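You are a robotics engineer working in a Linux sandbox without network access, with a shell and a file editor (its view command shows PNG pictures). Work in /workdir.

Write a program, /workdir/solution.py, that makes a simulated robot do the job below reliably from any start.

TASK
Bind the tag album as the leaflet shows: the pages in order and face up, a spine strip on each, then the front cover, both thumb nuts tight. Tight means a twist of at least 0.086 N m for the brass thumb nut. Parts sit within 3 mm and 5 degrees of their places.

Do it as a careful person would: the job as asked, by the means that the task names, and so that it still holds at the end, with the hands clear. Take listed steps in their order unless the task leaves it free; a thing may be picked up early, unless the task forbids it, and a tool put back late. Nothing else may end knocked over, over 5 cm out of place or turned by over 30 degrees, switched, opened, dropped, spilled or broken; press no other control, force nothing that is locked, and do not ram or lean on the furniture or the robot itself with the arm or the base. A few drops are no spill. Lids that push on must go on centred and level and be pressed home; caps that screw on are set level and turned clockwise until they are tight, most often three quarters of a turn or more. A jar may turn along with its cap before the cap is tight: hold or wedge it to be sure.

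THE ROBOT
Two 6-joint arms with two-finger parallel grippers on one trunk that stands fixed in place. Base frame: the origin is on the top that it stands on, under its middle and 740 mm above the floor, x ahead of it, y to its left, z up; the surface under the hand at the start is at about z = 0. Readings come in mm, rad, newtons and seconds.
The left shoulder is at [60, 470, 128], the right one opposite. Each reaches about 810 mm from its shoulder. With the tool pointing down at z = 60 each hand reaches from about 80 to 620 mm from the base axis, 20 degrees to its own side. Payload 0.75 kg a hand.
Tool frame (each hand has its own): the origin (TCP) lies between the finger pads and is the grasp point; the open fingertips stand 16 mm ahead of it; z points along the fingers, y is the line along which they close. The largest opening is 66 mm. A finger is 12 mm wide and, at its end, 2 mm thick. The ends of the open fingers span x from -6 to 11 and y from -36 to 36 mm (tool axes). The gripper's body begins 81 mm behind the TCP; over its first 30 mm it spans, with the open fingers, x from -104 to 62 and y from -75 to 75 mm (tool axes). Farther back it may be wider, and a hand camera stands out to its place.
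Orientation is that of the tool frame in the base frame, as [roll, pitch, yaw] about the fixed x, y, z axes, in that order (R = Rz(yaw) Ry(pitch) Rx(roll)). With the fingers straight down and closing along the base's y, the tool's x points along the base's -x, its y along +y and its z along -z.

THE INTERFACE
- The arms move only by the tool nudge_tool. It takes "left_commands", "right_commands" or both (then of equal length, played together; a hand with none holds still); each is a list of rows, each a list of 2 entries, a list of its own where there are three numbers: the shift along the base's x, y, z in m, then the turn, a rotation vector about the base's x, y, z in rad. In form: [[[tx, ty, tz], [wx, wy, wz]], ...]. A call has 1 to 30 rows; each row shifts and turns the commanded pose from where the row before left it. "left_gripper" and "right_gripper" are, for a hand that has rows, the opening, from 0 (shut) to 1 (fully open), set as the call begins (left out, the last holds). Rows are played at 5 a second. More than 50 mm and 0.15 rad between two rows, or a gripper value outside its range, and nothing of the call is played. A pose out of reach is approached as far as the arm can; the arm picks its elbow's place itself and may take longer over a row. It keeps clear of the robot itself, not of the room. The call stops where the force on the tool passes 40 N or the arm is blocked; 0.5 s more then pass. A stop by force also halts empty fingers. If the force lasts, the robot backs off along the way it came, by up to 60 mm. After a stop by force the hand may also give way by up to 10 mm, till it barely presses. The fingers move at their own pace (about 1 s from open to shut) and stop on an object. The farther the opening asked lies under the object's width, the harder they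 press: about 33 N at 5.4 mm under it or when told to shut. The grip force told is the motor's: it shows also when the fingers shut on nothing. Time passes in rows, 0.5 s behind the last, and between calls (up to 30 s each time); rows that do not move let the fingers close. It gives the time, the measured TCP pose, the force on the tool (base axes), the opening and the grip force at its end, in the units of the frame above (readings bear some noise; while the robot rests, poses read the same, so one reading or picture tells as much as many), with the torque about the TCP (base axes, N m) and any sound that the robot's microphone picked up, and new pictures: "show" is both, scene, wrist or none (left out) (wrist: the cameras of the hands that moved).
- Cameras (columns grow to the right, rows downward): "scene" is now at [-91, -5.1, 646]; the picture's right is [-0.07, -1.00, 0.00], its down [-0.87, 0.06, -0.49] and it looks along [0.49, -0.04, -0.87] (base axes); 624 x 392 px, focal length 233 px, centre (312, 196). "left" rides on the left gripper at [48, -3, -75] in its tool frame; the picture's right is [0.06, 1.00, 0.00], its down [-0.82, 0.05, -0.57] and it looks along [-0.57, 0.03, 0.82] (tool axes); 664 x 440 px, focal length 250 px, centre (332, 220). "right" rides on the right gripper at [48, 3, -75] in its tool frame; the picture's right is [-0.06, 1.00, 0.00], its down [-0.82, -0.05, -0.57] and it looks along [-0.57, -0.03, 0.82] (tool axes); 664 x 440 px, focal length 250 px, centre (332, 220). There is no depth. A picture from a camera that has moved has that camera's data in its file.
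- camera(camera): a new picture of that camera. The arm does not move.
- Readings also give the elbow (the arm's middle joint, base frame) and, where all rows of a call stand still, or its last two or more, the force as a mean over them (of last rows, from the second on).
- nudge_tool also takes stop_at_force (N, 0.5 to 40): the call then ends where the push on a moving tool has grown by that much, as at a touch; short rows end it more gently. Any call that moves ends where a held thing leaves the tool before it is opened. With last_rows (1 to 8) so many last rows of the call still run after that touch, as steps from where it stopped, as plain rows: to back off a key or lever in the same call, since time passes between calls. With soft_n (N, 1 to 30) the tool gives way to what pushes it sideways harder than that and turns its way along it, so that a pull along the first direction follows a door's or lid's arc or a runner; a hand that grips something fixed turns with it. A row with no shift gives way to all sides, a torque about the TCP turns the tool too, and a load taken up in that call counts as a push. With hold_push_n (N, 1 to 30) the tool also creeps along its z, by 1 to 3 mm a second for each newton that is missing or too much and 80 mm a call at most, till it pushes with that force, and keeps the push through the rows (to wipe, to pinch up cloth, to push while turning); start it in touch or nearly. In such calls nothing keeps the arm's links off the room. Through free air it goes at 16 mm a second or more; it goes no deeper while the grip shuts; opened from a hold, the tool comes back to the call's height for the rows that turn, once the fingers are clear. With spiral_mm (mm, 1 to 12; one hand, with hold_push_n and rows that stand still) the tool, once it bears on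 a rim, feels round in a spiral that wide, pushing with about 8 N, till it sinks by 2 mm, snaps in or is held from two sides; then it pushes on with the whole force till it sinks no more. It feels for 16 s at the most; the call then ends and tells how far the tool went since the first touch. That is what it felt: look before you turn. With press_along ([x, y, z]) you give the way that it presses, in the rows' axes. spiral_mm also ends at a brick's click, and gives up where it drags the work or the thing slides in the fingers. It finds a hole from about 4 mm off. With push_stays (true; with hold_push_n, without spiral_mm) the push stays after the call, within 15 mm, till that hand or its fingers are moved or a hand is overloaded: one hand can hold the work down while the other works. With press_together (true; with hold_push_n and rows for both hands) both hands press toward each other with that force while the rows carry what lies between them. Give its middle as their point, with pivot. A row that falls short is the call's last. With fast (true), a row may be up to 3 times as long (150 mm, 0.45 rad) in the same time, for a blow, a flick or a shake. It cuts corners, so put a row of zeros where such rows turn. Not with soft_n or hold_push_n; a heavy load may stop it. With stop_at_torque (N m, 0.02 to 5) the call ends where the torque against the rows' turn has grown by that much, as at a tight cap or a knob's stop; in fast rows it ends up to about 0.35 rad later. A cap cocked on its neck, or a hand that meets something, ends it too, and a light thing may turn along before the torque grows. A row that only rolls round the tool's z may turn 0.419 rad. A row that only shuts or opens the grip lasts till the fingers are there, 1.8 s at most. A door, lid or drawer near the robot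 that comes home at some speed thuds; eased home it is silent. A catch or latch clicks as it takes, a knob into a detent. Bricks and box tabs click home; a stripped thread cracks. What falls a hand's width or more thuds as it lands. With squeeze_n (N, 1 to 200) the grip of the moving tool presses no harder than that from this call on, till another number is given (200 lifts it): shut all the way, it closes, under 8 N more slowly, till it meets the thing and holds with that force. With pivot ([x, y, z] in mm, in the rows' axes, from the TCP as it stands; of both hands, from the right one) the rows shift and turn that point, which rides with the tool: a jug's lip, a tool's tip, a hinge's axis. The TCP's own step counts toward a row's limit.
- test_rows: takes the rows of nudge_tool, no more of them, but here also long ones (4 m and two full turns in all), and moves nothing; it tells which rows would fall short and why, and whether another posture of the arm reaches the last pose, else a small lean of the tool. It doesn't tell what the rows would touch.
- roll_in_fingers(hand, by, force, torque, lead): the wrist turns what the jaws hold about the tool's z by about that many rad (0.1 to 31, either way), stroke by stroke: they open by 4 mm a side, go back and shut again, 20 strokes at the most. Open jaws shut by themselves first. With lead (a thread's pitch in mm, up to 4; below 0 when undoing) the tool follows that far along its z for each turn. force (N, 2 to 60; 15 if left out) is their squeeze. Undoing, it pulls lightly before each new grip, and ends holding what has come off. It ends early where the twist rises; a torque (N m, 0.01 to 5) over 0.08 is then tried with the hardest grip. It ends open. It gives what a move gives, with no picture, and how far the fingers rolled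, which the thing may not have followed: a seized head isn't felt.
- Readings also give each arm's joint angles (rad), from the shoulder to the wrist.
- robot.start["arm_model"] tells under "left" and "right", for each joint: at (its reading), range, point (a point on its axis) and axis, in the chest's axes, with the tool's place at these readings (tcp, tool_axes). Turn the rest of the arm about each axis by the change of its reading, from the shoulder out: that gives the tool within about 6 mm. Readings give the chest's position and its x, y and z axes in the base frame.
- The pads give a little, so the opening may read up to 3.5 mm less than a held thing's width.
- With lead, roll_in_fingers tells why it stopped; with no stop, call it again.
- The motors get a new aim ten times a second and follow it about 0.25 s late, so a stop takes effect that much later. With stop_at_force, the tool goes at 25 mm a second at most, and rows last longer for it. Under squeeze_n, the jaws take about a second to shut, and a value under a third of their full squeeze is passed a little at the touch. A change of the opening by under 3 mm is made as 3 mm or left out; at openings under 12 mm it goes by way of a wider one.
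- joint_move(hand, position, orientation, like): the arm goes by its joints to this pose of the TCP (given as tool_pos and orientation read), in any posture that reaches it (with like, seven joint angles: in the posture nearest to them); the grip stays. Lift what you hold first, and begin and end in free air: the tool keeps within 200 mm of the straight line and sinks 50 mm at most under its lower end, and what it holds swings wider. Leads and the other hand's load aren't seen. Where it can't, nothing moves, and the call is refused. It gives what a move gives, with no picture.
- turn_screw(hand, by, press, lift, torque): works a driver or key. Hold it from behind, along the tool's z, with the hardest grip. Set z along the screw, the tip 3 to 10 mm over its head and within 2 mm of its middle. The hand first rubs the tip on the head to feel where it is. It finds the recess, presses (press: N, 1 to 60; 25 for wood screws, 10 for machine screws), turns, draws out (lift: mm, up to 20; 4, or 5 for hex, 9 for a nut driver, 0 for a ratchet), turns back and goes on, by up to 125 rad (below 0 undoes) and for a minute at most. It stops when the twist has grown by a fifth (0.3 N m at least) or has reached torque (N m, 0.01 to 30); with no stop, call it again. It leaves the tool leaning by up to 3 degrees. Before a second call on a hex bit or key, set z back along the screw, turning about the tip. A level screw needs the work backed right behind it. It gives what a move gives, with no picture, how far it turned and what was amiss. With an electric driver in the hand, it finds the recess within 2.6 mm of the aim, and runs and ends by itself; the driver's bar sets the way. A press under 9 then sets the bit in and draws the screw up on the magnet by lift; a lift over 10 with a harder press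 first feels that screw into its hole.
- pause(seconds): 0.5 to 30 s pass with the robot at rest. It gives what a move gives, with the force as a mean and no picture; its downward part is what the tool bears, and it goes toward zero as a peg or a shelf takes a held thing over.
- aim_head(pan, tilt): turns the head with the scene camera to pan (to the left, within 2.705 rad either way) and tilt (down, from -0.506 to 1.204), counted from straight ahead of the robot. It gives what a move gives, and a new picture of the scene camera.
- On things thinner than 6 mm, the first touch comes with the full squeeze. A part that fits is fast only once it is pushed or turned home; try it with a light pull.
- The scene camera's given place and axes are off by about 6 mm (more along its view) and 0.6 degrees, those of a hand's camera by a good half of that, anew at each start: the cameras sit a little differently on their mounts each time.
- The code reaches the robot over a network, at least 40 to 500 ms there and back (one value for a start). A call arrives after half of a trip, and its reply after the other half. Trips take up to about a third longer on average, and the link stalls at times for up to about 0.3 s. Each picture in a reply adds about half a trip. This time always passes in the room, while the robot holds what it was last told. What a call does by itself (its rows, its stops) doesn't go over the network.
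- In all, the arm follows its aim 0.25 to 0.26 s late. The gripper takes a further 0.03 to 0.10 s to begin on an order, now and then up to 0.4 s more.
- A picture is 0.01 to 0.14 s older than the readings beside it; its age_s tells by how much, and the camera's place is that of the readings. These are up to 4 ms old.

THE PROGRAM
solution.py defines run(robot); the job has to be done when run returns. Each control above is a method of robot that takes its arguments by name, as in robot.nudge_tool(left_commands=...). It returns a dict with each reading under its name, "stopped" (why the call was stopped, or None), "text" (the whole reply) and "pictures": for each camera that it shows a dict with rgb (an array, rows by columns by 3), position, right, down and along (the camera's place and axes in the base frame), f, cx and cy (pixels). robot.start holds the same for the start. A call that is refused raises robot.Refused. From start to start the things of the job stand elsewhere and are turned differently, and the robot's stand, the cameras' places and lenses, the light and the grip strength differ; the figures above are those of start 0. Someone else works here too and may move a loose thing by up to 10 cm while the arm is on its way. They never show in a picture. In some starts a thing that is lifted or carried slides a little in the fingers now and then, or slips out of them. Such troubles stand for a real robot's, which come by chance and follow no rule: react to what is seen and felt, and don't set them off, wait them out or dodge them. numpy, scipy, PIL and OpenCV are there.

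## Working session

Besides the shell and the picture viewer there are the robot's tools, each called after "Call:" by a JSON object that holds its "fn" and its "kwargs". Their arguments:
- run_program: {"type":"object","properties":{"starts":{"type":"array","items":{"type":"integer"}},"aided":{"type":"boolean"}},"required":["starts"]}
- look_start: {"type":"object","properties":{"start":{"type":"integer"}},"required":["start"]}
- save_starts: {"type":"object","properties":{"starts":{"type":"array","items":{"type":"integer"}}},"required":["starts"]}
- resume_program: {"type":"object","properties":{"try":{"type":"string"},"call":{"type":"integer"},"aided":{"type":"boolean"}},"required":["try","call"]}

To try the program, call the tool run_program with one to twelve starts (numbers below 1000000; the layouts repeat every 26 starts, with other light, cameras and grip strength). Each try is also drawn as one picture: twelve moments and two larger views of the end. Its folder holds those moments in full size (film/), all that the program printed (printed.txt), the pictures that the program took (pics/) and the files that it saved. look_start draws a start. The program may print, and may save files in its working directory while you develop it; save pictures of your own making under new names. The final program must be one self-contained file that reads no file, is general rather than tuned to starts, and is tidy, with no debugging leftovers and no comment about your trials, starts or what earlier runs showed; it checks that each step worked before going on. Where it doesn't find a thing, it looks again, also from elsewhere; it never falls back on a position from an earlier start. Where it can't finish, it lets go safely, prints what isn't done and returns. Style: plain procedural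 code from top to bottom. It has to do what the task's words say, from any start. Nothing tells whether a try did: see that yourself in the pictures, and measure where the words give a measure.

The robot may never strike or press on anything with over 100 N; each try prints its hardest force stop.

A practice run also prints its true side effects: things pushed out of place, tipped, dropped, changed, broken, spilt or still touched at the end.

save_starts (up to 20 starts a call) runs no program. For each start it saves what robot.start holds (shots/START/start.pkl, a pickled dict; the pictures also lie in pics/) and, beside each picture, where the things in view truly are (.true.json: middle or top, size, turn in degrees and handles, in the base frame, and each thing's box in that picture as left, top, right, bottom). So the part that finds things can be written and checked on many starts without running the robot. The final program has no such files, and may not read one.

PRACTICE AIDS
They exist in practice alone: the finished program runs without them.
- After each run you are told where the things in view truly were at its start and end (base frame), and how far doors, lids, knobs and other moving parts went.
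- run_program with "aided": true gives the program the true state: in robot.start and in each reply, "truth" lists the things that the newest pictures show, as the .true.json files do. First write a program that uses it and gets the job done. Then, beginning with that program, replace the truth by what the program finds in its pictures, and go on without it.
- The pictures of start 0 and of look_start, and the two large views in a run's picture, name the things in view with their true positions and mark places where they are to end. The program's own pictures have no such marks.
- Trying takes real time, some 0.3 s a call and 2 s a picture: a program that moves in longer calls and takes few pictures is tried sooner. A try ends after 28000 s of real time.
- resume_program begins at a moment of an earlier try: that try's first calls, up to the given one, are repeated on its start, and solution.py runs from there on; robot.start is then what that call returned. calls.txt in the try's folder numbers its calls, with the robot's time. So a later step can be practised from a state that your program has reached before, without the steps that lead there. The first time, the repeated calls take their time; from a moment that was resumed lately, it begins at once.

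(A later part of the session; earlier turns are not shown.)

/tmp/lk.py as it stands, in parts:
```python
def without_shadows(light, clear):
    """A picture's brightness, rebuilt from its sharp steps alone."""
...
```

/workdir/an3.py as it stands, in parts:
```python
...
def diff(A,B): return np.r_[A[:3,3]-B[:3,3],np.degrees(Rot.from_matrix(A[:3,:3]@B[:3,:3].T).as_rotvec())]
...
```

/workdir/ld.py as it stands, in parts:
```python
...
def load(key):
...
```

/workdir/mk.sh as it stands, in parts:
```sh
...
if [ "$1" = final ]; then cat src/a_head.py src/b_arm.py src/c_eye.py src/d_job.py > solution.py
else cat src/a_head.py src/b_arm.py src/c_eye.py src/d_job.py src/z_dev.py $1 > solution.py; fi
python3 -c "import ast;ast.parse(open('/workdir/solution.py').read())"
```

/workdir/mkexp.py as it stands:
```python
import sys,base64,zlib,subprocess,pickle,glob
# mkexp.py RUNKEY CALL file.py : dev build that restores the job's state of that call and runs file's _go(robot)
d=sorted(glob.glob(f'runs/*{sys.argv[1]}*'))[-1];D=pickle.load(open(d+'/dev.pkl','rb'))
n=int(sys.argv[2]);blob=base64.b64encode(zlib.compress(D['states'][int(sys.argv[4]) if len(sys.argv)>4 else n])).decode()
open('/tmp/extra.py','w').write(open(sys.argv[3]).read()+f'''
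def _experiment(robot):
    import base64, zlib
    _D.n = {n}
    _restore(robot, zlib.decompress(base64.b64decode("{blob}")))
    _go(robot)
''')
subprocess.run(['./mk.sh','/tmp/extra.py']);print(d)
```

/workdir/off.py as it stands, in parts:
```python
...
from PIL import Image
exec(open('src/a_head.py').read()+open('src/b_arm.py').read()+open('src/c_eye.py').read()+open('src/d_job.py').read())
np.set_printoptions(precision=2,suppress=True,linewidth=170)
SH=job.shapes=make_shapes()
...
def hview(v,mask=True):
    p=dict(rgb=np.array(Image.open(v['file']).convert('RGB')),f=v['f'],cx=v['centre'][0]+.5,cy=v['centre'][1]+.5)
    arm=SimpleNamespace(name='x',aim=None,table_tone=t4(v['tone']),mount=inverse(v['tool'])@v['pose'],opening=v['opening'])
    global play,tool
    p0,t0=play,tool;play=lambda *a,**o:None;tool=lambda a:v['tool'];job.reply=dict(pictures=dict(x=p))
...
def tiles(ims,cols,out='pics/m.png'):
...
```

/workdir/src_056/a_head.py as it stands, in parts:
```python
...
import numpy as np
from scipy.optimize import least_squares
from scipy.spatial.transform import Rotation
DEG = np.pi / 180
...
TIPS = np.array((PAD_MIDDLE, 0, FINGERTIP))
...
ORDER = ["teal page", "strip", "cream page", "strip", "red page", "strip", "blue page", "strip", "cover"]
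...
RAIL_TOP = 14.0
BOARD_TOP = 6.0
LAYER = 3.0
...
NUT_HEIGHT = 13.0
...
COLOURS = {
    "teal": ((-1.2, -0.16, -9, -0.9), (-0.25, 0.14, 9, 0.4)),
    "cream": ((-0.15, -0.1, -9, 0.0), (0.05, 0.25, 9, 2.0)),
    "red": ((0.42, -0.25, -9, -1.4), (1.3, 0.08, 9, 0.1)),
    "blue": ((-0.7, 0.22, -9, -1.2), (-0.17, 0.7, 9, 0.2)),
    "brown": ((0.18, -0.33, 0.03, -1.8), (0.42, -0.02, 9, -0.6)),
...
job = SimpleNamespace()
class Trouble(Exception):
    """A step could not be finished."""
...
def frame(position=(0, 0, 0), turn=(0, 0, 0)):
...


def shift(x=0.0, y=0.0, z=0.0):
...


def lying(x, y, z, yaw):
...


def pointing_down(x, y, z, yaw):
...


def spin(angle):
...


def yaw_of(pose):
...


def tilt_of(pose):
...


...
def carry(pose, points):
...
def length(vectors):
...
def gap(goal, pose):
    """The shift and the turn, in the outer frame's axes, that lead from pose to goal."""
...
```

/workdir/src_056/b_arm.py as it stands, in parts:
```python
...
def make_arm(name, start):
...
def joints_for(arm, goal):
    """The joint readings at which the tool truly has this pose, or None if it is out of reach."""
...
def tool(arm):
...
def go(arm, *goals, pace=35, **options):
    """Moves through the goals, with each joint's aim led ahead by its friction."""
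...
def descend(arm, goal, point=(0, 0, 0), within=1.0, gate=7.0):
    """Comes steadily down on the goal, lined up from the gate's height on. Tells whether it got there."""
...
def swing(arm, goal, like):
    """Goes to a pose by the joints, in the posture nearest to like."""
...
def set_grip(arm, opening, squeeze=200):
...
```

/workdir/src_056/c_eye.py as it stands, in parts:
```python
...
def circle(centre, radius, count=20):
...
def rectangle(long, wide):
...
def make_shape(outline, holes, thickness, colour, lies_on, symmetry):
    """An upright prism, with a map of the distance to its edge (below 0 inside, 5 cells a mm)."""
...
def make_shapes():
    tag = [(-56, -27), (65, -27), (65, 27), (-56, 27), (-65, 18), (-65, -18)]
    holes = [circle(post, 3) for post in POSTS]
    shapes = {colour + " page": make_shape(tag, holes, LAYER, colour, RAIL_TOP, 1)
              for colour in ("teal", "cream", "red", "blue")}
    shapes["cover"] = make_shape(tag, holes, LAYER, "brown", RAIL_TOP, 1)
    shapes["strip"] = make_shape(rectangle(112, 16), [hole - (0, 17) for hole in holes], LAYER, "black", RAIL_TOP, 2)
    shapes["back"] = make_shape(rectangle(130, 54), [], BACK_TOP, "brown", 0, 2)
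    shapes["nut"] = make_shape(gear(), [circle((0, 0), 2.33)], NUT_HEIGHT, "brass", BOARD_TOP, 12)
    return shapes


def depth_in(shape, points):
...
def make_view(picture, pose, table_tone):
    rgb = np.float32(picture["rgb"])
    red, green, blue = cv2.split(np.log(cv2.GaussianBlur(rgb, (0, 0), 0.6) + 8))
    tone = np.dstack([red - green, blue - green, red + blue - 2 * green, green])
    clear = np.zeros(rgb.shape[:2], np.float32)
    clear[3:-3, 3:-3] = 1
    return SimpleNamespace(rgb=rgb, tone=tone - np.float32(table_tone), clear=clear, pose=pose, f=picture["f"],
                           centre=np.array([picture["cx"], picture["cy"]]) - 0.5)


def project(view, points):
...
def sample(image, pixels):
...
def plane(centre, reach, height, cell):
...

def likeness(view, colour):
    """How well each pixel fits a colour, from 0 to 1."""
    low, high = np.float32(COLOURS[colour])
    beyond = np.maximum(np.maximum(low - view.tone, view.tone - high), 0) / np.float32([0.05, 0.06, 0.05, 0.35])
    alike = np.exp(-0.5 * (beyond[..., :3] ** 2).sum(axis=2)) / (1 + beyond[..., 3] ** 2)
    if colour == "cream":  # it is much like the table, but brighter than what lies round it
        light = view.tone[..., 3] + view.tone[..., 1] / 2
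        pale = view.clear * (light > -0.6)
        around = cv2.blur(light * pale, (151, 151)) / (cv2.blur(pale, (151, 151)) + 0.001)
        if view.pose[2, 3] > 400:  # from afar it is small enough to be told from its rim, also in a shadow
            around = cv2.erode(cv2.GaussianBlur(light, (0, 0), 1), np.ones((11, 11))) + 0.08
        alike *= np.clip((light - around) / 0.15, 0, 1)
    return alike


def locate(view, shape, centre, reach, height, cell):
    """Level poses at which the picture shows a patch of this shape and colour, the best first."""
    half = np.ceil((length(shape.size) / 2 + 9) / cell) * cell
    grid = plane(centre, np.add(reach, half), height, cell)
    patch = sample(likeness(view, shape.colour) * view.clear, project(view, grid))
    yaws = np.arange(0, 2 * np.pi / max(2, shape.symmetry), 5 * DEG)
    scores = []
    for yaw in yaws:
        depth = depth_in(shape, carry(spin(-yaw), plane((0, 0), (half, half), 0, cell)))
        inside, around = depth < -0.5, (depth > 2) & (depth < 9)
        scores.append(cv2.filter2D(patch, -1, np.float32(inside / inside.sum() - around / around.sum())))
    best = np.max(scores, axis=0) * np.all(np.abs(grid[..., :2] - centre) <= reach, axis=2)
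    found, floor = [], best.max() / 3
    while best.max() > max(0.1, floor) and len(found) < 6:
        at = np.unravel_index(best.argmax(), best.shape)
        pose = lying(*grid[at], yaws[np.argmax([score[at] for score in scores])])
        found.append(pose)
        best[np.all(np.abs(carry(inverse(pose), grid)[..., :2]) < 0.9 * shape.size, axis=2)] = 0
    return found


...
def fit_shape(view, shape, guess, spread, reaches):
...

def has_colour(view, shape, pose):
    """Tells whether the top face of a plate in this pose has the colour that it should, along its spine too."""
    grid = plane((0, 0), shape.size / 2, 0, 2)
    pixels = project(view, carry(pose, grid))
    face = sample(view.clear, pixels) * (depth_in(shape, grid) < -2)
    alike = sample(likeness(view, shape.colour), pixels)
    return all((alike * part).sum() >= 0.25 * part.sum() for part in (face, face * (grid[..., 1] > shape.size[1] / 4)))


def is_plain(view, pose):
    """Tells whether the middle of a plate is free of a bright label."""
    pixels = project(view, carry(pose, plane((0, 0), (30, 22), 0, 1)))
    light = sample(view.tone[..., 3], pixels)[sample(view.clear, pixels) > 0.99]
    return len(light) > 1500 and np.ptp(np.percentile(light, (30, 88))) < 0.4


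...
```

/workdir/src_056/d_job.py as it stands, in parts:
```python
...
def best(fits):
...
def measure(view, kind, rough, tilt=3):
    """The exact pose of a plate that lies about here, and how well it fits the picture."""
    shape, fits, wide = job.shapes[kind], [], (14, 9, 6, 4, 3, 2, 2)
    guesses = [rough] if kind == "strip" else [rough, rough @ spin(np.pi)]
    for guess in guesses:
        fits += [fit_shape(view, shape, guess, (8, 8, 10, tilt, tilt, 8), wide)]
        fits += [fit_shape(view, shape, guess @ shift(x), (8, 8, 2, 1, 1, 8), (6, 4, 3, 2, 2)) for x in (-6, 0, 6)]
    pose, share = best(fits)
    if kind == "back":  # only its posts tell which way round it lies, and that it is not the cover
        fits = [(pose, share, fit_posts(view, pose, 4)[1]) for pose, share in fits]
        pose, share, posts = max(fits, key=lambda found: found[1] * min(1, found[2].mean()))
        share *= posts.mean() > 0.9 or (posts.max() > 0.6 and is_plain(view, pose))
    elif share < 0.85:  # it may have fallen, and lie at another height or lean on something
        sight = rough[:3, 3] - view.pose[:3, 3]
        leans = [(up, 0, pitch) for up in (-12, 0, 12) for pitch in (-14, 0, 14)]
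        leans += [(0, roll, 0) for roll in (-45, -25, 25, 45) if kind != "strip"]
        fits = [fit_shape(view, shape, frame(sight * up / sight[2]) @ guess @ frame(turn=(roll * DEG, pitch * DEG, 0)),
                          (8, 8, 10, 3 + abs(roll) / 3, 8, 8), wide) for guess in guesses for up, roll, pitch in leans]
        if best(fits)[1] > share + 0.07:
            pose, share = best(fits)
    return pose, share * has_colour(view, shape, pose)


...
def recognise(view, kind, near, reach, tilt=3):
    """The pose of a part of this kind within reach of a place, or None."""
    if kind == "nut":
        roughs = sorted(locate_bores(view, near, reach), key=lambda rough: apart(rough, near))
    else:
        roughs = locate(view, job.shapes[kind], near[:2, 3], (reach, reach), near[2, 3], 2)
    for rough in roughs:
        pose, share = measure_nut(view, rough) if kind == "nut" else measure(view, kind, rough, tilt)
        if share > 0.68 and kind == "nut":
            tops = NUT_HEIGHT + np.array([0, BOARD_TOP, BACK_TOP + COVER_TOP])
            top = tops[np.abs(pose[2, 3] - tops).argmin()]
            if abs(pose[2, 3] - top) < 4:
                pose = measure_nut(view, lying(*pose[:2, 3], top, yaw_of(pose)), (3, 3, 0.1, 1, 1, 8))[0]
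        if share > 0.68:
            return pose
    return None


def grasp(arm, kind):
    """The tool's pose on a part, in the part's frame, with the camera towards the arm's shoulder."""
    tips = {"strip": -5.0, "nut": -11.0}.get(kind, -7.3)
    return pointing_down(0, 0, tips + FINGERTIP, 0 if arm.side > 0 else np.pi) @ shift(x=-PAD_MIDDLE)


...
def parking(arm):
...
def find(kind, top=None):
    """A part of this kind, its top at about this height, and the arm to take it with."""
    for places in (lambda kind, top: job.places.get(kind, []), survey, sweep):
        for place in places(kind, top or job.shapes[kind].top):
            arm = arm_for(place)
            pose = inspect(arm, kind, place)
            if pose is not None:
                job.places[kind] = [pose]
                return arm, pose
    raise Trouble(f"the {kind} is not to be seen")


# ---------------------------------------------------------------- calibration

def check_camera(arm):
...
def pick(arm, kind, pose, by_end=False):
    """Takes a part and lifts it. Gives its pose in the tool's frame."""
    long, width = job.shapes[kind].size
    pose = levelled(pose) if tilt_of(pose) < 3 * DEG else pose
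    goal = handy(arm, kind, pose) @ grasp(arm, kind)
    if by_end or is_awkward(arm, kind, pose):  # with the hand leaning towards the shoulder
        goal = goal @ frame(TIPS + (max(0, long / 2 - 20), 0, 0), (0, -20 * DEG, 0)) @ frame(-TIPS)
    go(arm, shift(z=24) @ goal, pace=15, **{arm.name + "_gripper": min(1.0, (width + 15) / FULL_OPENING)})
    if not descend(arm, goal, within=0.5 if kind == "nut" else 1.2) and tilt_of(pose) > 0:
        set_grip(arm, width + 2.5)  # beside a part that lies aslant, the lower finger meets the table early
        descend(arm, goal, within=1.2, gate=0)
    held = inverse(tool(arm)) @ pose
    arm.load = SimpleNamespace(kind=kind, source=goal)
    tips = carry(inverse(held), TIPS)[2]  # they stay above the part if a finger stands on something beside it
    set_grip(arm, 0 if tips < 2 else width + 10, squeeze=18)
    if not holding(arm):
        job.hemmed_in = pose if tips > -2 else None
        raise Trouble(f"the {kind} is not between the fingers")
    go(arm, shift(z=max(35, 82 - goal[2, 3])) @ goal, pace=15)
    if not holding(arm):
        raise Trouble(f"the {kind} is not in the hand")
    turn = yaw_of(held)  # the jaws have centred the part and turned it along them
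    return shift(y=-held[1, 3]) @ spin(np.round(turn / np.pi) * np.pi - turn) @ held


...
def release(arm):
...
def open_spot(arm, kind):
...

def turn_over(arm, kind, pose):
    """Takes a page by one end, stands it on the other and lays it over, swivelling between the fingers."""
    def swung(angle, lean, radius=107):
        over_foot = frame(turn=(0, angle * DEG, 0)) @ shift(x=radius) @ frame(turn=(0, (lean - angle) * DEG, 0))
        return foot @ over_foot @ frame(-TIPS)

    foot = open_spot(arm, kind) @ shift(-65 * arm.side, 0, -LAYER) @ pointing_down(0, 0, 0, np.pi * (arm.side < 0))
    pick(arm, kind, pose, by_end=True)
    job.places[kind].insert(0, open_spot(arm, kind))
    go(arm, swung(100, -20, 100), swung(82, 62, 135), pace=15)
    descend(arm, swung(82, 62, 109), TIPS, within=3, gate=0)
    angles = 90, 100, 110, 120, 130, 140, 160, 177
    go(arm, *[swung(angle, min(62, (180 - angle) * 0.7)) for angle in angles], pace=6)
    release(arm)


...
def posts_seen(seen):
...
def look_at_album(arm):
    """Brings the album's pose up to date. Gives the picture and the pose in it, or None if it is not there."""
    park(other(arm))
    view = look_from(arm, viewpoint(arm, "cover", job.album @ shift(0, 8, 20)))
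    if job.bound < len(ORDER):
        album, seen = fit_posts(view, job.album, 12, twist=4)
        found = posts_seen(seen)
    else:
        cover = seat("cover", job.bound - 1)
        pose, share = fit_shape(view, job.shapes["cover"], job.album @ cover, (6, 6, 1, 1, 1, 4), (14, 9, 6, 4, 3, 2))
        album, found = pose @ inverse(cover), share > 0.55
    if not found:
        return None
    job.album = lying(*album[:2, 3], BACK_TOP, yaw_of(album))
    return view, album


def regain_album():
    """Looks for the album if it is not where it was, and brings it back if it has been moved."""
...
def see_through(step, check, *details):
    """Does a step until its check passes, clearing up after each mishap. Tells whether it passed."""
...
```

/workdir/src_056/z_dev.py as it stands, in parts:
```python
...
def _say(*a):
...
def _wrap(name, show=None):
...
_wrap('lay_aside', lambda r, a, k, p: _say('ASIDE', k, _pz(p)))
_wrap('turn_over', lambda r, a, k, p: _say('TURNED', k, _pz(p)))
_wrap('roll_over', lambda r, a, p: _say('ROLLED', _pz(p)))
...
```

```bash
cd /workdir; cat > /tmp/a.py <<'E'
exec(open('off.py').read())
from scipy.fft import dctn, idctn
exec(open('/tmp/lk.py').read())
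MODE=slice(1,2)
_lk=likeness
def likeness(view,colour):
    c=view.__dict__.setdefault('cache',{})
    if colour not in c: c[colour]=_lk(view,colour)
    return c[colour]
import time
def lean(view,kind,rough,leans,reaches,spread):
    shape=job.shapes[kind];sight = rough[:3, 3] - view.pose[:3, 3]
    return best([fit_shape(view, shape, frame(sight * up / sight[2]) @ guess @ frame((x,0,0),(roll * DEG, pitch * DEG, 0)),
                          spread, reaches) for guess in (rough,rough@spin(np.pi)) for x,up, roll, pitch in leans])
W=(14, 9, 6, 4, 3, 2, 2)
V=dict(old=([(0,up,0,p) for up in (-12,0,12) for p in (-14,0,14)],W,(8,8,10,3,8,8)),
 wide=([(0,up,0,p) for up in (-12,0,12) for p in (-14,0,14)],(30,20)+W,(15,8,10,3,10,8)),
 wide2=([(0,up,0,p) for up in (-12,0,12) for p in (-18,0,18)],(45,30,20)+W,(25,8,10,3,10,8)),
 xs=([(x,up,0,p) for x in (-20,0,20) for up in (-12,0,12) for p in (-16,0,16)],W,(8,8,10,3,8,8)),
 ends=([(-p*1.2,up,0,p) for up in (-12,0,12) for p in (-22,-12,0,12,22)],W,(8,8,10,3,8,8)),
 ends2=([(p*1.2,up,0,p) for up in (-12,0,12) for p in (-22,-12,0,12,22)],W,(8,8,10,3,8,8)))
print(list(V))
for key,ns,c in eval(sys.argv[1]):
    D=load(key)
    for n in ns:
        v=[v for v in D['views'] if v['n']==n and v['name']!='scene'][0];view=hview(v);out=[]
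        rs=locate(view,SH['cream page'],np.array(c),(130,130),17,2)
        k=min(range(len(rs)),key=lambda i:length(rs[i][:2,3]-c))
        for name,a in V.items():
            t=time.time();p,s=lean(view,'cream page',rs[k],*a);out.append('z%3.0f t%2.0f %.2f %.1fs'%(p[2,3],tilt_of(p)/DEG,s*has_colour(view,SH['cream page'],p),time.time()-t))
        print(key[-2:],n,' | '.join(out),flush=True)
E
(python3 /tmp/a.py "[('056_start19',(352,354,356,360,397,399,401),(190,98)),('056_start20',(312,),(150,0))]" > /tmp/o1 2>&1 &  python3 /tmp/a.py "[('056_start19',(370,),(283,343)),('056_start19',(391,),(270,98)),('034_start10',(264,284,317,351),(120,25)),('055_start113',(212,),(300,300))]" >/tmp/o2 2>&1; wait); cat /tmp/o1 /tmp/o2
```

```text
['old', 'wide', 'wide2', 'xs', 'ends', 'ends2']
19 352 z 14 t 7 0.46 0.2s | z 14 t 7 0.46 0.4s | z 14 t 7 0.48 0.5s | z 18 t10 0.41 0.7s | z 11 t10 0.39 0.4s | z 33 t 9 0.40 0.4s
19 354 z -2 t 3 0.44 0.2s | z  5 t 1 0.42 0.4s | z -3 t 2 0.42 0.5s | z -2 t 3 0.44 0.7s | z -2 t 3 0.44 0.4s | z -2 t 3 0.44 0.4s
19 356 z -9 t 2 0.68 0.2s | z-10 t 6 0.69 0.3s | z-10 t 6 0.69 0.5s | z -9 t 2 0.69 0.7s | z -9 t 2 0.68 0.4s | z -7 t 6 0.68 0.4s
19 360 z-18 t10 0.30 0.2s | z-31 t41 0.00 0.4s | z 27 t20 0.69 0.5s | z-29 t 6 0.34 0.7s | z-18 t10 0.30 0.4s | z 12 t16 0.00 0.4s
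19 397 z 38 t23 0.62 0.2s | z 28 t23 0.94 0.4s | z 28 t23 0.94 0.4s | z 28 t23 0.94 0.7s | z 28 t23 0.94 0.4s | z 28 t23 0.94 0.4s
19 399 z 28 t22 0.97 0.2s | z 28 t22 0.97 0.4s | z 28 t22 0.97 0.5s | z 28 t22 0.97 0.7s | z 28 t22 0.97 0.4s | z 23 t10 0.58 0.4s
19 401 z 26 t15 0.67 0.2s | z 29 t22 0.95 0.4s | z 29 t22 0.95 0.5s | z 29 t22 0.95 0.7s | z 29 t22 0.95 0.4s | z 26 t15 0.67 0.4s
20 312 z-15 t24 0.44 0.2s | z -2 t20 0.00 0.3s | z-29 t16 0.00 0.3s | z-15 t24 0.60 0.6s | z -5 t24 0.00 0.3s | z  6 t22 0.00 0.3s
['old', 'wide', 'wide2', 'xs', 'ends', 'ends2']
19 370 z 30 t17 0.74 0.2s | z 29 t17 0.74 0.3s | z  3 t16 0.89 0.3s | z 12 t19 0.90 0.5s | z 30 t14 0.74 0.3s | z 14 t19 0.90 0.3s
19 391 z 27 t 3 0.38 0.2s | z  3 t 8 0.51 0.3s | z  3 t 6 0.40 0.3s | z 27 t 5 0.60 0.6s | z 14 t20 0.00 0.3s | z 30 t14 0.39 0.3s
10 264 z 12 t21 0.85 0.2s | z 12 t21 0.85 0.4s | z 12 t21 0.85 0.5s | z 12 t21 0.85 0.7s | z 12 t21 0.85 0.4s | z 12 t21 0.85 0.4s
10 284 z 10 t18 0.90 0.2s | z 10 t19 0.91 0.4s | z 10 t19 0.90 0.5s | z 10 t18 0.90 0.7s | z 10 t18 0.90 0.4s | z 10 t18 0.90 0.4s
10 317 z 10 t17 0.92 0.2s | z 10 t17 0.92 0.4s | z 10 t17 0.92 0.5s | z 10 t17 0.91 0.8s | z 10 t17 0.91 0.4s | z 10 t17 0.91 0.4s
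10 351 z 10 t18 0.92 0.3s | z 10 t18 0.91 0.4s | z 10 t18 0.91 0.5s | z 10 t18 0.91 0.8s | z 10 t18 0.91 0.4s | z 10 t18 0.91 0.4s
Traceback (most recent call last):
  File "/tmp/a.py", line 28, in <module>
    k=min(range(len(rs)),key=lambda i:length(rs[i][:2,3]-c))
ValueError: min() iterable argument is empty
```

```bash
cd /workdir; cat > /tmp/b.py <<'E'
s=open('/tmp/a.py').read();exec(s[:s.index('print(list(V))')])
ims=[]
for key,n,c,var in (('056_start19',360,(190,98),'wide2'),('056_start19',370,(283,343),'xs'),('056_start20',312,(150,0),'xs')):
    D=load(key);v=[v for v in D['views'] if v['n']==n and v['name']!='scene'][0];view=hview(v)
    rs=locate(view,SH['cream page'],np.array(c),(130,130),17,2)
    k=min(range(len(rs)),key=lambda i:length(rs[i][:2,3]-c))
    p,s=lean(view,'cream page',rs[k],*V[var])
    im=view.rgb.copy();al=np.dstack([likeness(view,'cream')*255]*3).copy()
    for q in project(view,carry(p,SH['cream page'].points)): cv2.circle(im,tuple(int(x) for x in q),1,(0,255,0),-1)
    for r in rs:
      for q in project(view,carry(r,SH['cream page'].points)): cv2.circle(al,tuple(int(x) for x in q),1,(255,0,0),-1)
    ims+=[im,al]
tiles(ims,2)
E
python3 /tmp/b.py
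```

```text
(no output)
```

View /workdir/pics/m.png

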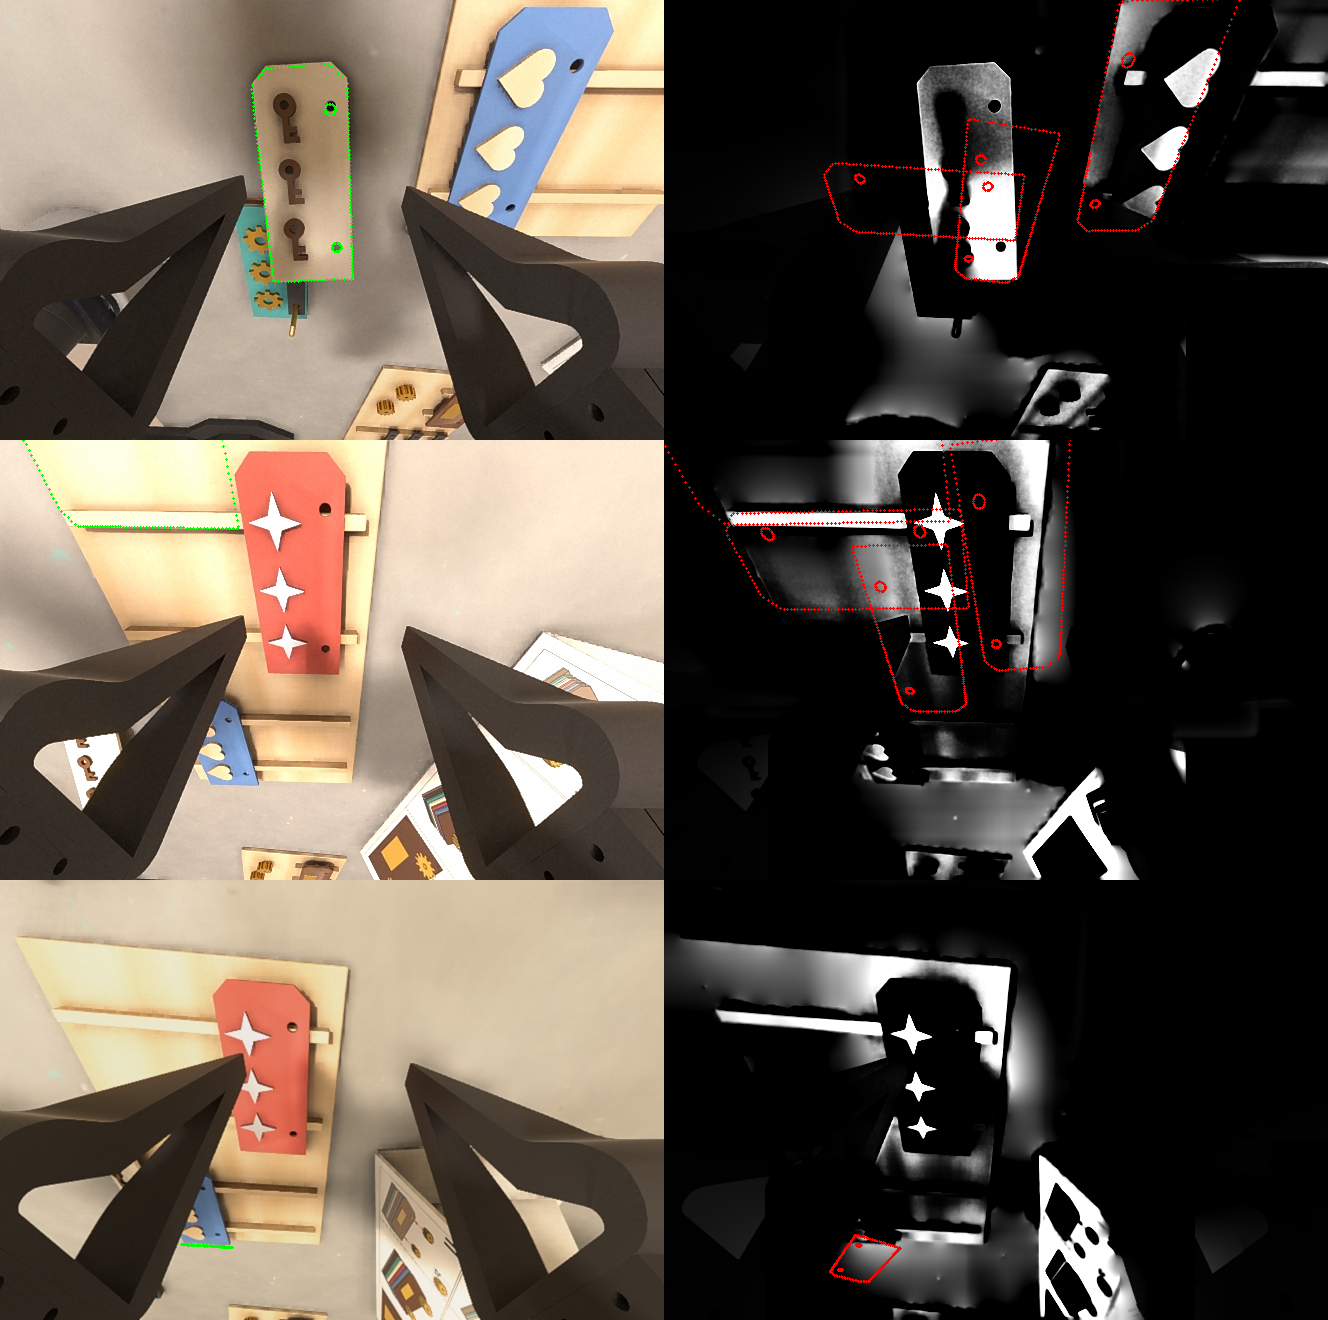

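```bash
cd /workdir; python3 - <<'E'
s=open('src/c_eye.py').read()
old=s[s.index('def likeness(view, colour):'):s.index('def locate(view')]
new='''def without_shadows(light, clear):
    """A picture's brightness, rebuilt from its sharp steps alone."""
    smooth = cv2.GaussianBlur(light, (0, 0), 1)
    across, down = np.diff(smooth, axis=1, append=smooth[:, -1:]), np.diff(smooth, axis=0, append=smooth[-1:])
    sharp = cv2.dilate(np.uint8(np.hypot(across, down) > 0.025), np.ones((3, 3))) * clear
    sources = np.diff(across * sharp, axis=1, prepend=0) + np.diff(down * sharp, axis=0, prepend=0)
    rows, columns = (2 - 2 * np.cos(np.pi * np.arange(count) / count) for count in light.shape)
    return np.float32(idctn(dctn(-sources) / (rows[:, None] + columns + 0.0001)))


def likeness(view, colour):
    """How well each pixel fits a colour, from 0 to 1."""
    if colour in view.likenesses:
        return view.likenesses[colour]
    low, high = np.float32(COLOURS[colour])
    beyond = np.maximum(np.maximum(low - view.tone, view.tone - high), 0) / np.float32([0.05, 0.06, 0.05, 0.35])
    alike = np.exp(-0.5 * (beyond[..., :3] ** 2).sum(axis=2)) / (1 + beyond[..., 3] ** 2)
    if colour == "cream":  # it is much like the table, but brighter than what lies round it
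        light = view.tone[..., 3] + view.tone[..., 1] / 2
        if view.pose[2, 3] > 400:  # from afar it is small enough to be told from its rim, also in a shadow
            around = cv2.erode(cv2.GaussianBlur(light, (0, 0), 1), np.ones((11, 11))) + 0.08
        else:
            pale, light = view.clear * (light > -0.6), without_shadows(light, view.clear)
            around = cv2.blur(light * pale, (151, 151)) / (cv2.blur(pale, (151, 151)) + 0.001)
        alike *= np.clip((light - around) / 0.15, 0, 1)
    view.likenesses[colour] = alike
    return alike


'''
s=s.replace(old,new)
s=s.replace('''                           centre=np.array([picture["cx"], picture["cy"]]) - 0.5)''','''                           centre=np.array([picture["cx"], picture["cy"]]) - 0.5, likenesses={})''')
s=s.replace('def locate(view, shape, centre, reach, height, cell):','def locate(view, shape, centre, reach, height, cell, least=0.1):').replace('while best.max() > max(0.1, floor)','while best.max() > max(least, floor)')
s=s.replace('''NUT_HEIGHT, "brass", BOARD_TOP, 12)
''','''NUT_HEIGHT, "brass", BOARD_TOP, 12)
    shapes["strip on edge"] = make_shape(rectangle(112, LAYER), [], 16, "black", RAIL_TOP, 2)
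    shapes["nut on edge"] = make_shape(rectangle(26, NUT_HEIGHT), [], 26, "brass", BOARD_TOP, 2)
''')
open('src/c_eye.py','w').write(s)
s=open('src/a_head.py').read()
s=s.replace('from scipy.optimize','from scipy.fft import dctn, idctn\nfrom scipy.optimize');open('src/a_head.py','w').write(s)
s=open('src/d_job.py').read()
s=s.replace('''(8, 8, 10, 3 + abs(roll) / 3, 8, 8), wide) for guess''','''(15, 8, 10, 3 + abs(roll) / 3, 10, 8), (30, 20) + wide)
                for guess''')
open('src/d_job.py','w').write(s)
E
cat > /tmp/a.py <<'E'
exec(open('off.py').read())
import time
def score(view,shape,pose,cell=1):
    g=plane((0,0),shape.size/2+10,0,cell);d=depth_in(shape,g);a=sample(likeness(view,shape.colour)*view.clear,project(view,carry(pose,g)))
    return a[d<-.5].mean()-a[(d>2)&(d<9)].mean()
for key in sys.argv[1].split(','):
    D=load(key);n=0
    for v in D['views']:
        if v['name']=='scene' or v['opening']<65 or v['n']<20 or v['tool'][2,3]<90 or (key=='056_start20' and v['n']>300): continue
        view=hview(v);n+=1
        c=carry(v['tool'],(-15,0,0))[:2]
        for kind,h in (('strip on edge',22),('nut on edge',16)):
            for r in locate(view,SH[kind],c,(70,70),h,1.5,0.55):
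                txt=''
                if kind[0]=='s':
                    p,s=measure(view,kind,r);txt='fit %s t%.0f %.2f'%(p[:3,3],tilt_of(p)/DEG,s)
                print(key,v['n'],kind,r[:2,3],'%.0f'%(yaw_of(r)/DEG),'%.2f'%score(view,SH[kind],r),txt,flush=True)
    print(key,n,'views')
E
(python3 /tmp/a.py 056_start20,057_start18,055_start24,055_start113 > /tmp/o1 2>&1 &  python3 /tmp/a.py 055_start109,055_start110,055_start116 >/tmp/o2 2>&1; wait); cat /tmp/o1 /tmp/o2 | cut -c1-120 | head -90
```

```text
056_start20 106 nut on edge [379.66 161.19] 110 0.72 
056_start20 106 nut on edge [379.66 198.69] 155 0.59 
056_start20 106 nut on edge [381.16 234.69] 20 0.58 
056_start20 107 nut on edge [379.76 161.09] 110 0.71 
056_start20 107 nut on edge [379.76 198.59] 155 0.59 
056_start20 107 nut on edge [379.76 236.09] 155 0.56 
056_start20 126 nut on edge [135.17  53.25] 150 0.64 
056_start20 126 nut on edge [132.17  17.25] 15 0.61 
056_start20 126 nut on edge [127.67 -17.25] 150 0.62 
056_start20 128 nut on edge [131.43  17.48] 150 0.61 
056_start20 128 nut on edge [134.43  53.48] 150 0.62 
056_start20 128 nut on edge [128.43 -18.52] 65 0.60 
056_start20 130 nut on edge [128.25 -18.12] 15 0.62 
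056_start20 130 nut on edge [135.75  52.38] 105 0.62 
056_start20 130 nut on edge [131.25  17.88] 155 0.61 
056_start20 132 nut on edge [134.99  52.9 ] 150 0.67 
056_start20 132 nut on edge [127.49 -17.6 ] 15 0.62 
056_start20 132 nut on edge [131.99  16.9 ] 155 0.61 
056_start20 133 nut on edge [134.89  53.  ] 150 0.66 
056_start20 133 nut on edge [128.89 -17.5 ] 15 0.62 
056_start20 133 nut on edge [131.89  17.  ] 15 0.60 
056_start20 177 nut on edge [157.4   39.99] 150 0.68 
056_start20 177 nut on edge [151.4  -30.51] 110 0.65 
056_start20 177 nut on edge [154.4    5.49] 155 0.62 
056_start20 201 nut on edge [149.76 -30.46] 85 0.70 
056_start20 201 nut on edge [157.26  40.04] 65 0.70 
056_start20 201 nut on edge [152.76   5.54] 80 0.65 
056_start20 203 nut on edge [156.97  40.89] 65 0.71 
056_start20 203 nut on edge [149.47 -29.61] 85 0.68 
056_start20 203 nut on edge [152.47   4.89] 80 0.65 
056_start20 205 nut on edge [156.27  40.68] 70 0.70 
056_start20 205 nut on edge [151.77   4.68] 80 0.66 
056_start20 205 nut on edge [148.77 -29.82] 85 0.65 
056_start20 207 nut on edge [157.6   40.56] 65 0.67 
056_start20 207 nut on edge [151.6    4.56] 85 0.67 
056_start20 207 nut on edge [148.6  -31.44] 80 0.65 
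056_start20 208 nut on edge [157.5   40.46] 65 0.68 
056_start20 208 nut on edge [151.5    4.46] 85 0.67 
056_start20 208 nut on edge [148.5  -30.04] 85 0.65 
056_start20 235 nut on edge [153.45 -32.84] 110 0.69 
056_start20 235 nut on edge [159.45  37.66] 155 0.67 
056_start20 235 nut on edge [156.45   3.16] 65 0.64 
056_start20 237 nut on edge [159.62  38.17] 155 0.69 
056_start20 237 nut on edge [153.62 -32.33] 60 0.67 
056_start20 237 nut on edge [155.12   2.17] 15 0.62 
056_start20 246 strip on edge [ 312.16 -433.38] 170 0.64 fit [ 311.72 -432.68   22.96] t1 0.96
056_start20 246 strip on edge [ 396.16 -368.88] 80 0.56 fit [ 406.11 -368.71   27.14] t44 0.92
056_start20 247 strip on edge [ 311.04 -432.99] 170 0.63 fit [ 311.67 -432.55   21.88] t1 0.97
056_start20 44 views
057_start18 776 nut on edge [ 140.91 -227.87] 175 0.84 
057_start18 778 nut on edge [ 142.97 -226.3 ] 170 0.89 
057_start18 780 nut on edge [ 140.42 -227.11] 5 0.93 
057_start18 782 nut on edge [ 141.57 -226.61] 170 0.87 
057_start18 784 nut on edge [ 140.63 -225.41] 5 0.58 
057_start18 786 nut on edge [ 141.68 -230.71] 170 0.71 
057_start18 6 views
055_start24 20 strip on edge [346.   -57.13] 0 0.69 fit [350.7  -57.71  27.55] t2 1.00
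055_start24 22 strip on edge [349.15 -59.57] 0 0.69 fit [352.76 -58.95  32.75] t6 0.88
055_start24 26 strip on edge [351.23 -58.86] 0 0.64 fit [344.48 -59.06  23.06] t3 0.98
055_start24 28 strip on edge [346.34 -57.43] 0 0.77 fit [346.59 -57.94  24.66] t2 0.95
055_start24 84 nut on edge [371.77 101.46] 15 0.67 
055_start24 84 nut on edge [376.27 174.96] 20 0.58 
055_start24 85 nut on edge [373.27 101.25] 15 0.67 
055_start24 85 nut on edge [377.77 174.75] 20 0.59 
055_start24 124 nut on edge [145.55 -45.35] 160 0.63 
055_start24 124 nut on edge [145.55  26.65] 110 0.62 
055_start24 124 nut on edge [145.55  -9.35] 20 0.61 
055_start24 413 strip on edge [165.55  -9.43] 90 0.52 fit [163.82  -9.65  34.85] t77 1.00
055_start24 464 nut on edge [ 293.38 -213.3 ] 10 0.80 
055_start24 465 nut on edge [ 293.48 -213.1 ] 45 0.78 
055_start24 541 nut on edge [178.74 -39.77] 5 0.82 
055_start24 543 nut on edge [174.69 -39.85] 20 0.88 
055_start24 753 nut on edge [176.69 -40.09] 10 0.87 
055_start24 759 nut on edge [ 290.37 -277.39] 45 0.81 
055_start24 760 nut on edge [ 290.47 -277.19] 45 0.79 
055_start24 853 nut on edge [175.7  -39.57] 5 0.85 
055_start24 855 nut on edge [174.67 -38.85] 20 0.88 
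055_start24 1077 nut on edge [140.34   4.24] 5 0.77 
055_start24 1077 nut on edge [143.34 -43.76] 175 0.76 
055_start24 1077 nut on edge [173.34  32.74] 135 0.69 
055_start24 1077 nut on edge [164.34  23.74] 135 0.64 
055_start24 1077 nut on edge [177.84 -70.76] 135 0.58 
055_start24 53 views
055_start113 132 nut on edge [145.71 -38.  ] 110 0.75 
055_start113 132 nut on edge [145.71  -0.5 ] 110 0.74 
055_start113 132 nut on edge [145.71  35.5 ] 110 0.68 
055_start113 140 nut on edge [147.38   0.4 ] 160 0.67 
055_start113 140 nut on edge [147.38 -35.6 ] 160 0.67 
055_start113 140 nut on edge [145.88  36.4 ] 115 0.64 
055_start113 184 nut on edge [145.25 -37.88] 160 0.58 
```

```bash
cd /workdir; python3 - <<'E'
s=open('src/c_eye.py').read()
s=s.replace('''    shapes["strip on edge"] = make_shape(rectangle(112, LAYER), [], 16, "black", RAIL_TOP, 2)
    shapes["nut on edge"] = make_shape(rectangle(26, NUT_HEIGHT), [], 26, "brass", BOARD_TOP, 2)
''','''    shapes["nut on its rim"] = make_shape(rectangle(26, NUT_HEIGHT), [], 26, "brass", 0, 2)
''')
old=s[s.index('def has_colour('):s.index('def is_plain(')]
new='''def has_colour(view, shape, pose, bare=True):
    """Tells whether the top face of a plate in this pose has the colour that it should, a bare one's spine too."""
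    grid = plane((0, 0), shape.size / 2, 0, 2)
    pixels = project(view, carry(pose, grid))
    face = sample(view.clear, pixels) * (depth_in(shape, grid) < -2)
    spine = face * (grid[..., 1] > shape.size[1] / 4) * bare
    alike = sample(likeness(view, shape.colour), pixels)
    return all((alike * part).sum() >= 0.25 * part.sum() for part in (face, spine))


'''
s=s.replace(old,new);open('src/c_eye.py','w').write(s)
s=open('src/d_job.py').read()
s=s.replace("return pose, share * has_colour(view, shape, pose)","return pose, share * has_colour(view, shape, pose, bare=kind not in ORDER[:job.bound:2])")
s=s.replace('''    if kind == "nut":
        roughs = sorted(''','''    if kind == "nut on its rim":  # it shows no flat face to be measured, only a patch
        roughs = locate(view, job.shapes[kind], near[:2, 3], (reach, reach), 16, 1.5, least=0.75)
        return shift(z=10) @ roughs[0] if roughs else None
    if kind == "nut":
        roughs = sorted(''')
s=s.replace('''{"strip": -5.0, "nut": -11.0}''','''{"strip": -5.0, "nut": -11.0, "nut on its rim": -11.0}''')
s=s.replace('''                return arm, pose
    raise Trouble(f"the {kind} is not to be seen")''','''                return arm, pose
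    if kind == "nut":
        arm, pose = find("nut on its rim")
        pick(arm, "nut on its rim", pose)
        lay_flat(arm, kind)
    raise Trouble(f"the {kind} is not to be seen")''')
s=s.replace('''    set_grip(arm, 0 if tips < 2 else width + 10, squeeze=18)
''','''    set_grip(arm, 0 if tips < 2 else width + 10, squeeze=18)
    if kind == "strip" and 1 < arm.opening < 5:  # the jaws have stood it on its edge
        lay_flat(arm, kind)
''')
s=s.replace('''def turn_over(''','''def lay_flat(arm, kind):
    """Carries a part that is held by its faces to the open table, and lets it topple there."""
    upright = open_spot(arm, kind) @ pointing_down(0, 0, 12 - job.shapes[kind].thickness, np.pi * (arm.side < 0))
    goal = upright @ frame(turn=(45 * DEG * arm.side, 0, 0)) @ frame(-TIPS)
    job.places[kind].insert(0, open_spot(arm, kind))
    go(arm, shift(z=95 - tool(arm)[2, 3]) @ tool(arm), shift(z=70) @ upright @ frame(-TIPS), shift(z=25) @ goal, pace=20)
    descend(arm, goal, TIPS, within=3, gate=0)
    release(arm)
    raise Trouble(f"the {kind} had to be laid flat")


def turn_over(''')
open('src/d_job.py','w').write(s)
E
cat > /tmp/a.py <<'E'
exec(open('off.py').read())
import re
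st=pickle.load(open(sorted(glob.glob('shots/*/start.pkl'))[0],'rb'))
for name in ('left','right'):
    arm=make_arm(name,st)
    up=open_spot(arm,'strip') @ pointing_down(0, 0, 9, np.pi * (arm.side < 0))
    for sg in (1,-1):
        goal=up@frame(turn=(45*DEG*arm.side*sg,0,0))@frame(-TIPS)
        arm.q=joints_for(arm,parking(arm));arm.q=joints_for(arm,shift(z=70)@up@frame(-TIPS))
        print(name,sg,carry(goal,(0,0,-90)),joints_for(arm,goal),joints_for(arm,shift(z=70)@goal))
print(arm.limits.T)
for key in sys.argv[1].split(','):
    D=load(key);d=sorted(glob.glob(f'runs/*{key}*'))[-1]
    for l in open(d+'/dev.txt'):
        m=re.match(r"\[(\d+)\] CHECK \('strip', (\d)\) True \((\S+) (\S+)",l)
        if not m: continue
        n,level=int(m[1]),int(m[2]);job.bound=level+1;kind=ORDER[level-1]
        view=hview([v for v in D['views'] if v['n']==n][0]);near=lying(float(m[3])+30,float(m[4])+20,9+3*level,-np.pi/2)
        rs=locate(view,SH[kind],near[:2,3],(130,130),near[2,3],2)
        p,s=measure(view,kind,rs[0]);print(key,n,kind,p[:3,3]-(float(m[3]),float(m[4]),9+3*level),'%.0f t%.0f %.2f'%(yaw_of(p)/DEG,tilt_of(p)/DEG,s))
E
python3 /tmp/a.py 055_start24,055_start109,055_start113,055_start116 2>&1 | cut -c1-170
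```

```text
left 1 [214.95 227.    86.95] [ 0.81  0.3   2.15  0.55  1.33 -1.08] [ 0.81  0.13  2.09  0.54  1.53 -0.96]
left -1 [ 65.05 227.    86.95] [ 1.86  0.12  2.46 -0.89  1.06  0.95] [ 1.86 -0.1   2.39 -0.79  1.25  0.71]
right 1 [ 214.95 -227.     86.95] [ 0.81  0.3   2.15  0.55  1.33 -1.08] [ 0.81  0.13  2.09  0.54  1.53 -0.96]
right -1 [  65.05 -227.     86.95] [ 1.86  0.12  2.46 -0.89  1.06  0.95] [ 1.86 -0.1   2.39 -0.79  1.25  0.71]
[[-3.05 -1.82  0.03 -3.05 -1.83 -3.05]
 [ 3.05  1.22  3.11  3.05  2.2   3.05]]
055_start24 176 teal page [-0.04 -0.4   1.23] -89 t0 0.87
055_start24 249 cream page [-0.72  0.37  1.65] -89 t1 0.92
055_start24 331 red page [-0.46  0.19  1.53] -89 t2 0.84
055_start24 413 blue page [0.08 0.08 1.46] -89 t2 0.88
055_start109 153 teal page [-0.29 -0.2   0.69] -93 t0 0.79
055_start109 238 cream page [ 0.16 -0.6   0.95] -92 t1 0.88
055_start109 316 red page [0.44 0.29 0.73] -93 t1 0.85
055_start109 405 blue page [ 0.24 -0.64  0.65] -93 t1 0.87
055_start113 184 teal page [ 0.31  0.02 -0.48] -90 t0 0.90
055_start113 322 cream page [0.45 0.89 0.07] -90 t1 0.93
055_start113 405 red page [ 0.64  0.69 -0.45] -90 t0 0.89
055_start113 502 blue page [ 0.72  0.06 -0.23] -90 t1 0.89
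055_start116 158 teal page [0.33 0.33 1.47] -91 t2 0.84
055_start116 236 cream page [-0.17 -0.45  2.71] -91 t2 0.92
055_start116 315 red page [0.34 0.73 1.22] -91 t1 0.89
055_start116 414 blue page [-0.45  0.64  1.31] -91 t1 0.84
```

```bash
cd /workdir; sed -i 's/frame(turn=(45 \* DEG \* arm.side, 0, 0))/frame(turn=(-45 * DEG * arm.side, 0, 0))/' src/d_job.py; python3 - <<'E'
import re,glob,numpy as np
R=[]
for f in sorted(glob.glob('runs/04[5-9]*/dev.txt')+glob.glob('runs/05[0-6]*/dev.txt')):
    L=open(f).read().split('\n')
    for i,l in enumerate(L):
        m=re.match(r'\[(\d+)\]   posts \[\s*(\S+)\s+(\S+?)\s*\] \[\s*(\S+)\s+(\S+).*\] (\S+)',l)
        if not m: continue
        n=m[1];same=[x for x in L[max(0,i-12):i+12] if x.startswith(f'[{n}] ')]
        if any('held' in x or 'measure' in x for x in same): continue
        R.append((min(float(m[2]),float(m[3])),max(float(m[2]),float(m[3])),float(m[4]),float(m[5]),float(m[6]),f[5:-8],n))
R.sort();print(len(R))
for r in R:
    if r[0]<1.0 and '056_start19' not in r[5]: print(r)
print([r[:5]+r[6:] for r in R if '056_start19' in r[5] and r[0]<1][:14])
E
```

```text
356
(0.49, 1.3, -2.47, -0.08, 0.06, '055_start109', '189')
(0.76, 1.26, -2.26, -0.95, 0.38, '045_start14', '294')
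(0.82, 1.55, 1.31, 0.51, -0.34, '056_start20', '407')
(0.84, 1.73, -0.4, 0.38, 0.14, '051_start22', '212')
(0.87, 1.46, -1.39, -0.4, 0.72, '051_start20', '197')
(0.89, 1.41, 0.03, -0.05, 0.24, '056_start20', '395')
(0.91, 1.67, -0.52, -0.19, 0.99, '055_start24', '211')
(0.92, 1.1, 1.85, 1.29, -1.09, '045_start14', '948')
(0.92, 1.42, 0.37, 0.16, -0.39, '056_start20', '387')
(0.92, 1.73, -1.92, 0.06, -0.03, '049_start15', '225')
(0.94, 1.2, -0.55, 0.0, 0.06, '046_start14', '628')
(0.94, 1.62, -1.06, -0.27, 0.17, '056_start20', '409')
(0.95, 1.29, 1.9, 0.57, -0.49, '045_start14', '971')
(0.95, 1.62, -3.01, -0.56, 0.21, '049_start18', '203')
(0.96, 1.14, 2.8, 1.42, -1.09, '045_start14', '455')
(0.97, 1.32, -0.02, 0.22, -0.01, '055_start116', '197')
(0.99, 1.35, -1.61, -0.28, 1.31, '045_start14', '939')
[(0.12, 1.63, -3.24, -1.28, 2.43, '494'), (0.13, 1.43, -9.0, 0.85, -2.18, '309'), (0.17, 1.86, 4.77, 0.25, -0.09, '697'), (0.18, 1.85, 4.6, 0.66, -0.24, '796'), (0.18, 1.93, 2.92, -0.84, 0.55, '598'), (0.54, 1.49, -0.39, -5.36, 7.24, '352'), (0.67, 1.36, -0.99, -0.62, 0.13, '838'), (0.81, 1.37, -0.61, 0.11, -0.14, '467'), (0.81, 1.38, 0.34, -0.49, 0.3, '739'), (0.82, 1.4, 0.78, -5.22, 6.1, '415'), (0.83, 1.36, 0.4, -0.18, 0.13, '454'), (0.86, 1.31, 0.46, -0.09, 0.19, '441'), (0.87, 1.28, 0.5, -1.76, 1.67, '428'), (0.88, 1.31, -1.81, -1.4, 0.64, '640')]
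```

```bash
cd /workdir; python3 - <<'E'
s=open('src/d_job.py').read()
s=s.replace('''        found = posts_seen(seen)
''','''        found = posts_seen(seen) and (seen.min() > 1 or abs(gap(album, job.album)[5]) < 3 * DEG)
''')
open('src/d_job.py','w').write(s)
s=open('src/z_dev.py').read()
s=s.replace("_wrap('turn_over'","_wrap('lay_flat'); _wrap('turn_over'")
open('src/z_dev.py','w').write(s)
E
cat > src/e12.py <<'E'
def _go(robot):
    arm = job.arms[1]
    swing(arm, shift(z=30) @ tool(arm), arm.q)
    _say(see_through(set_nut, nut_is_set, 0))
E
cat > src/e13.py <<'E'
def _go(robot):
    regain_album()
    level = job.bound
    _say(see_through(bind, is_bound, ORDER[level], level))
E
python3 mkexp.py 054_start18 773 src/e12.py 746
```

```text
runs/054_start18
```

Call:
{"fn": "resume_program", "kwargs": {"try": "runs/054_start18", "call": 773, "aided": true}}

```text
start 18: the program ran to its end; ended at 1698 s after 121 calls; force stops 0; side effects: none; picture: runs/058_start18/film.png
truly, at the start (base frame, mm): album back with two posts middle [374.0, -50.0, 23.0], turned -81.0 degrees; black spine strip middle [282.0, -400.0, 16.0], turned -90.0 degrees; teal tag page middle [390.0, 144.0, 17.0], turned -90.0 degrees; black spine strip middle [324.0, -400.0, 16.0], turned -90.0 degrees; cream tag page middle [304.0, 304.0, 17.0], turned -90.0 degrees; black spine strip middle [366.0, -400.0, 16.0], turned -90.0 degrees; red tag page middle [390.0, 304.0, 17.0], turned -90.0 degrees; black spine strip middle [408.0, -400.0, 16.0], turned -90.0 degrees; blue tag page middle [304.0, 144.0, 17.0], turned -90.0 degrees; album front cover middle [388.0, -240.0, 16.0], turned -90.0 degrees; brass thumb nut middle [297.0, -208.0, 13.0], turned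 -90.0 degrees; brass thumb nut middle [293.0, -262.0, 13.0], turned -100.0 degrees; album parts board middle [345.0, -320.0, 7.0], turned -90.0 degrees; tag page board middle [347.0, 224.0, 7.0], turned -90.0 degrees; tag album leaflet middle [587.0, -108.0, 133.0], turned -87.0 degrees; napkin middle [300.0, -603.0, 20.0], its own corners [[291.0, -515.0, 1.0], [278.0, -585.0, 6.0], [290.0, -707.0, 1.0], [381.0, -543.0, 1.0]], 24% lying open
truly, at the end (base frame, mm): album back with two posts middle [141.0, -4.0, 23.0], turned -89.0 degrees; teal tag page middle [141.0, -4.0, 12.0], turned -89.0 degrees; cream tag page middle [141.0, -3.0, 18.0], turned -89.0 degrees; red tag page middle [142.0, -3.0, 24.0], turned -89.0 degrees; blue tag page middle [141.0, -4.0, 30.0], turned -89.0 degrees; album front cover middle [141.0, -4.0, 35.0], turned -89.0 degrees; brass thumb nut middle [159.0, -46.0, 48.0], turned -103.0 degrees; brass thumb nut middle [157.0, 38.0, 48.0], turned 165.0 degrees; rumpled yellow t-shirt middle [290.0, 524.0, 28.0], its own corners (two of the hem, then the upper outer ends) [[227.0, 542.0, 2.0], [256.0, 455.0, 2.0], [286.0, 428.0, 1.0], [246.0, 606.0, 1.0]], the middle of its top edge [389.0, 503.0, 2.0], 20% lying open; tag page board middle [347.0, 224.0, 7.0], turned -90.0 degrees; album parts board middle [344.0, -320.0, 7.0], turned -90.0 degrees; pad of kraft card middle [645.0, 520.0, 9.0], turned -83.0 degrees; tag album leaflet middle [587.0, -108.0, 133.0], turned -87.0 degrees
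trying again: the nut had to be laid flat
```

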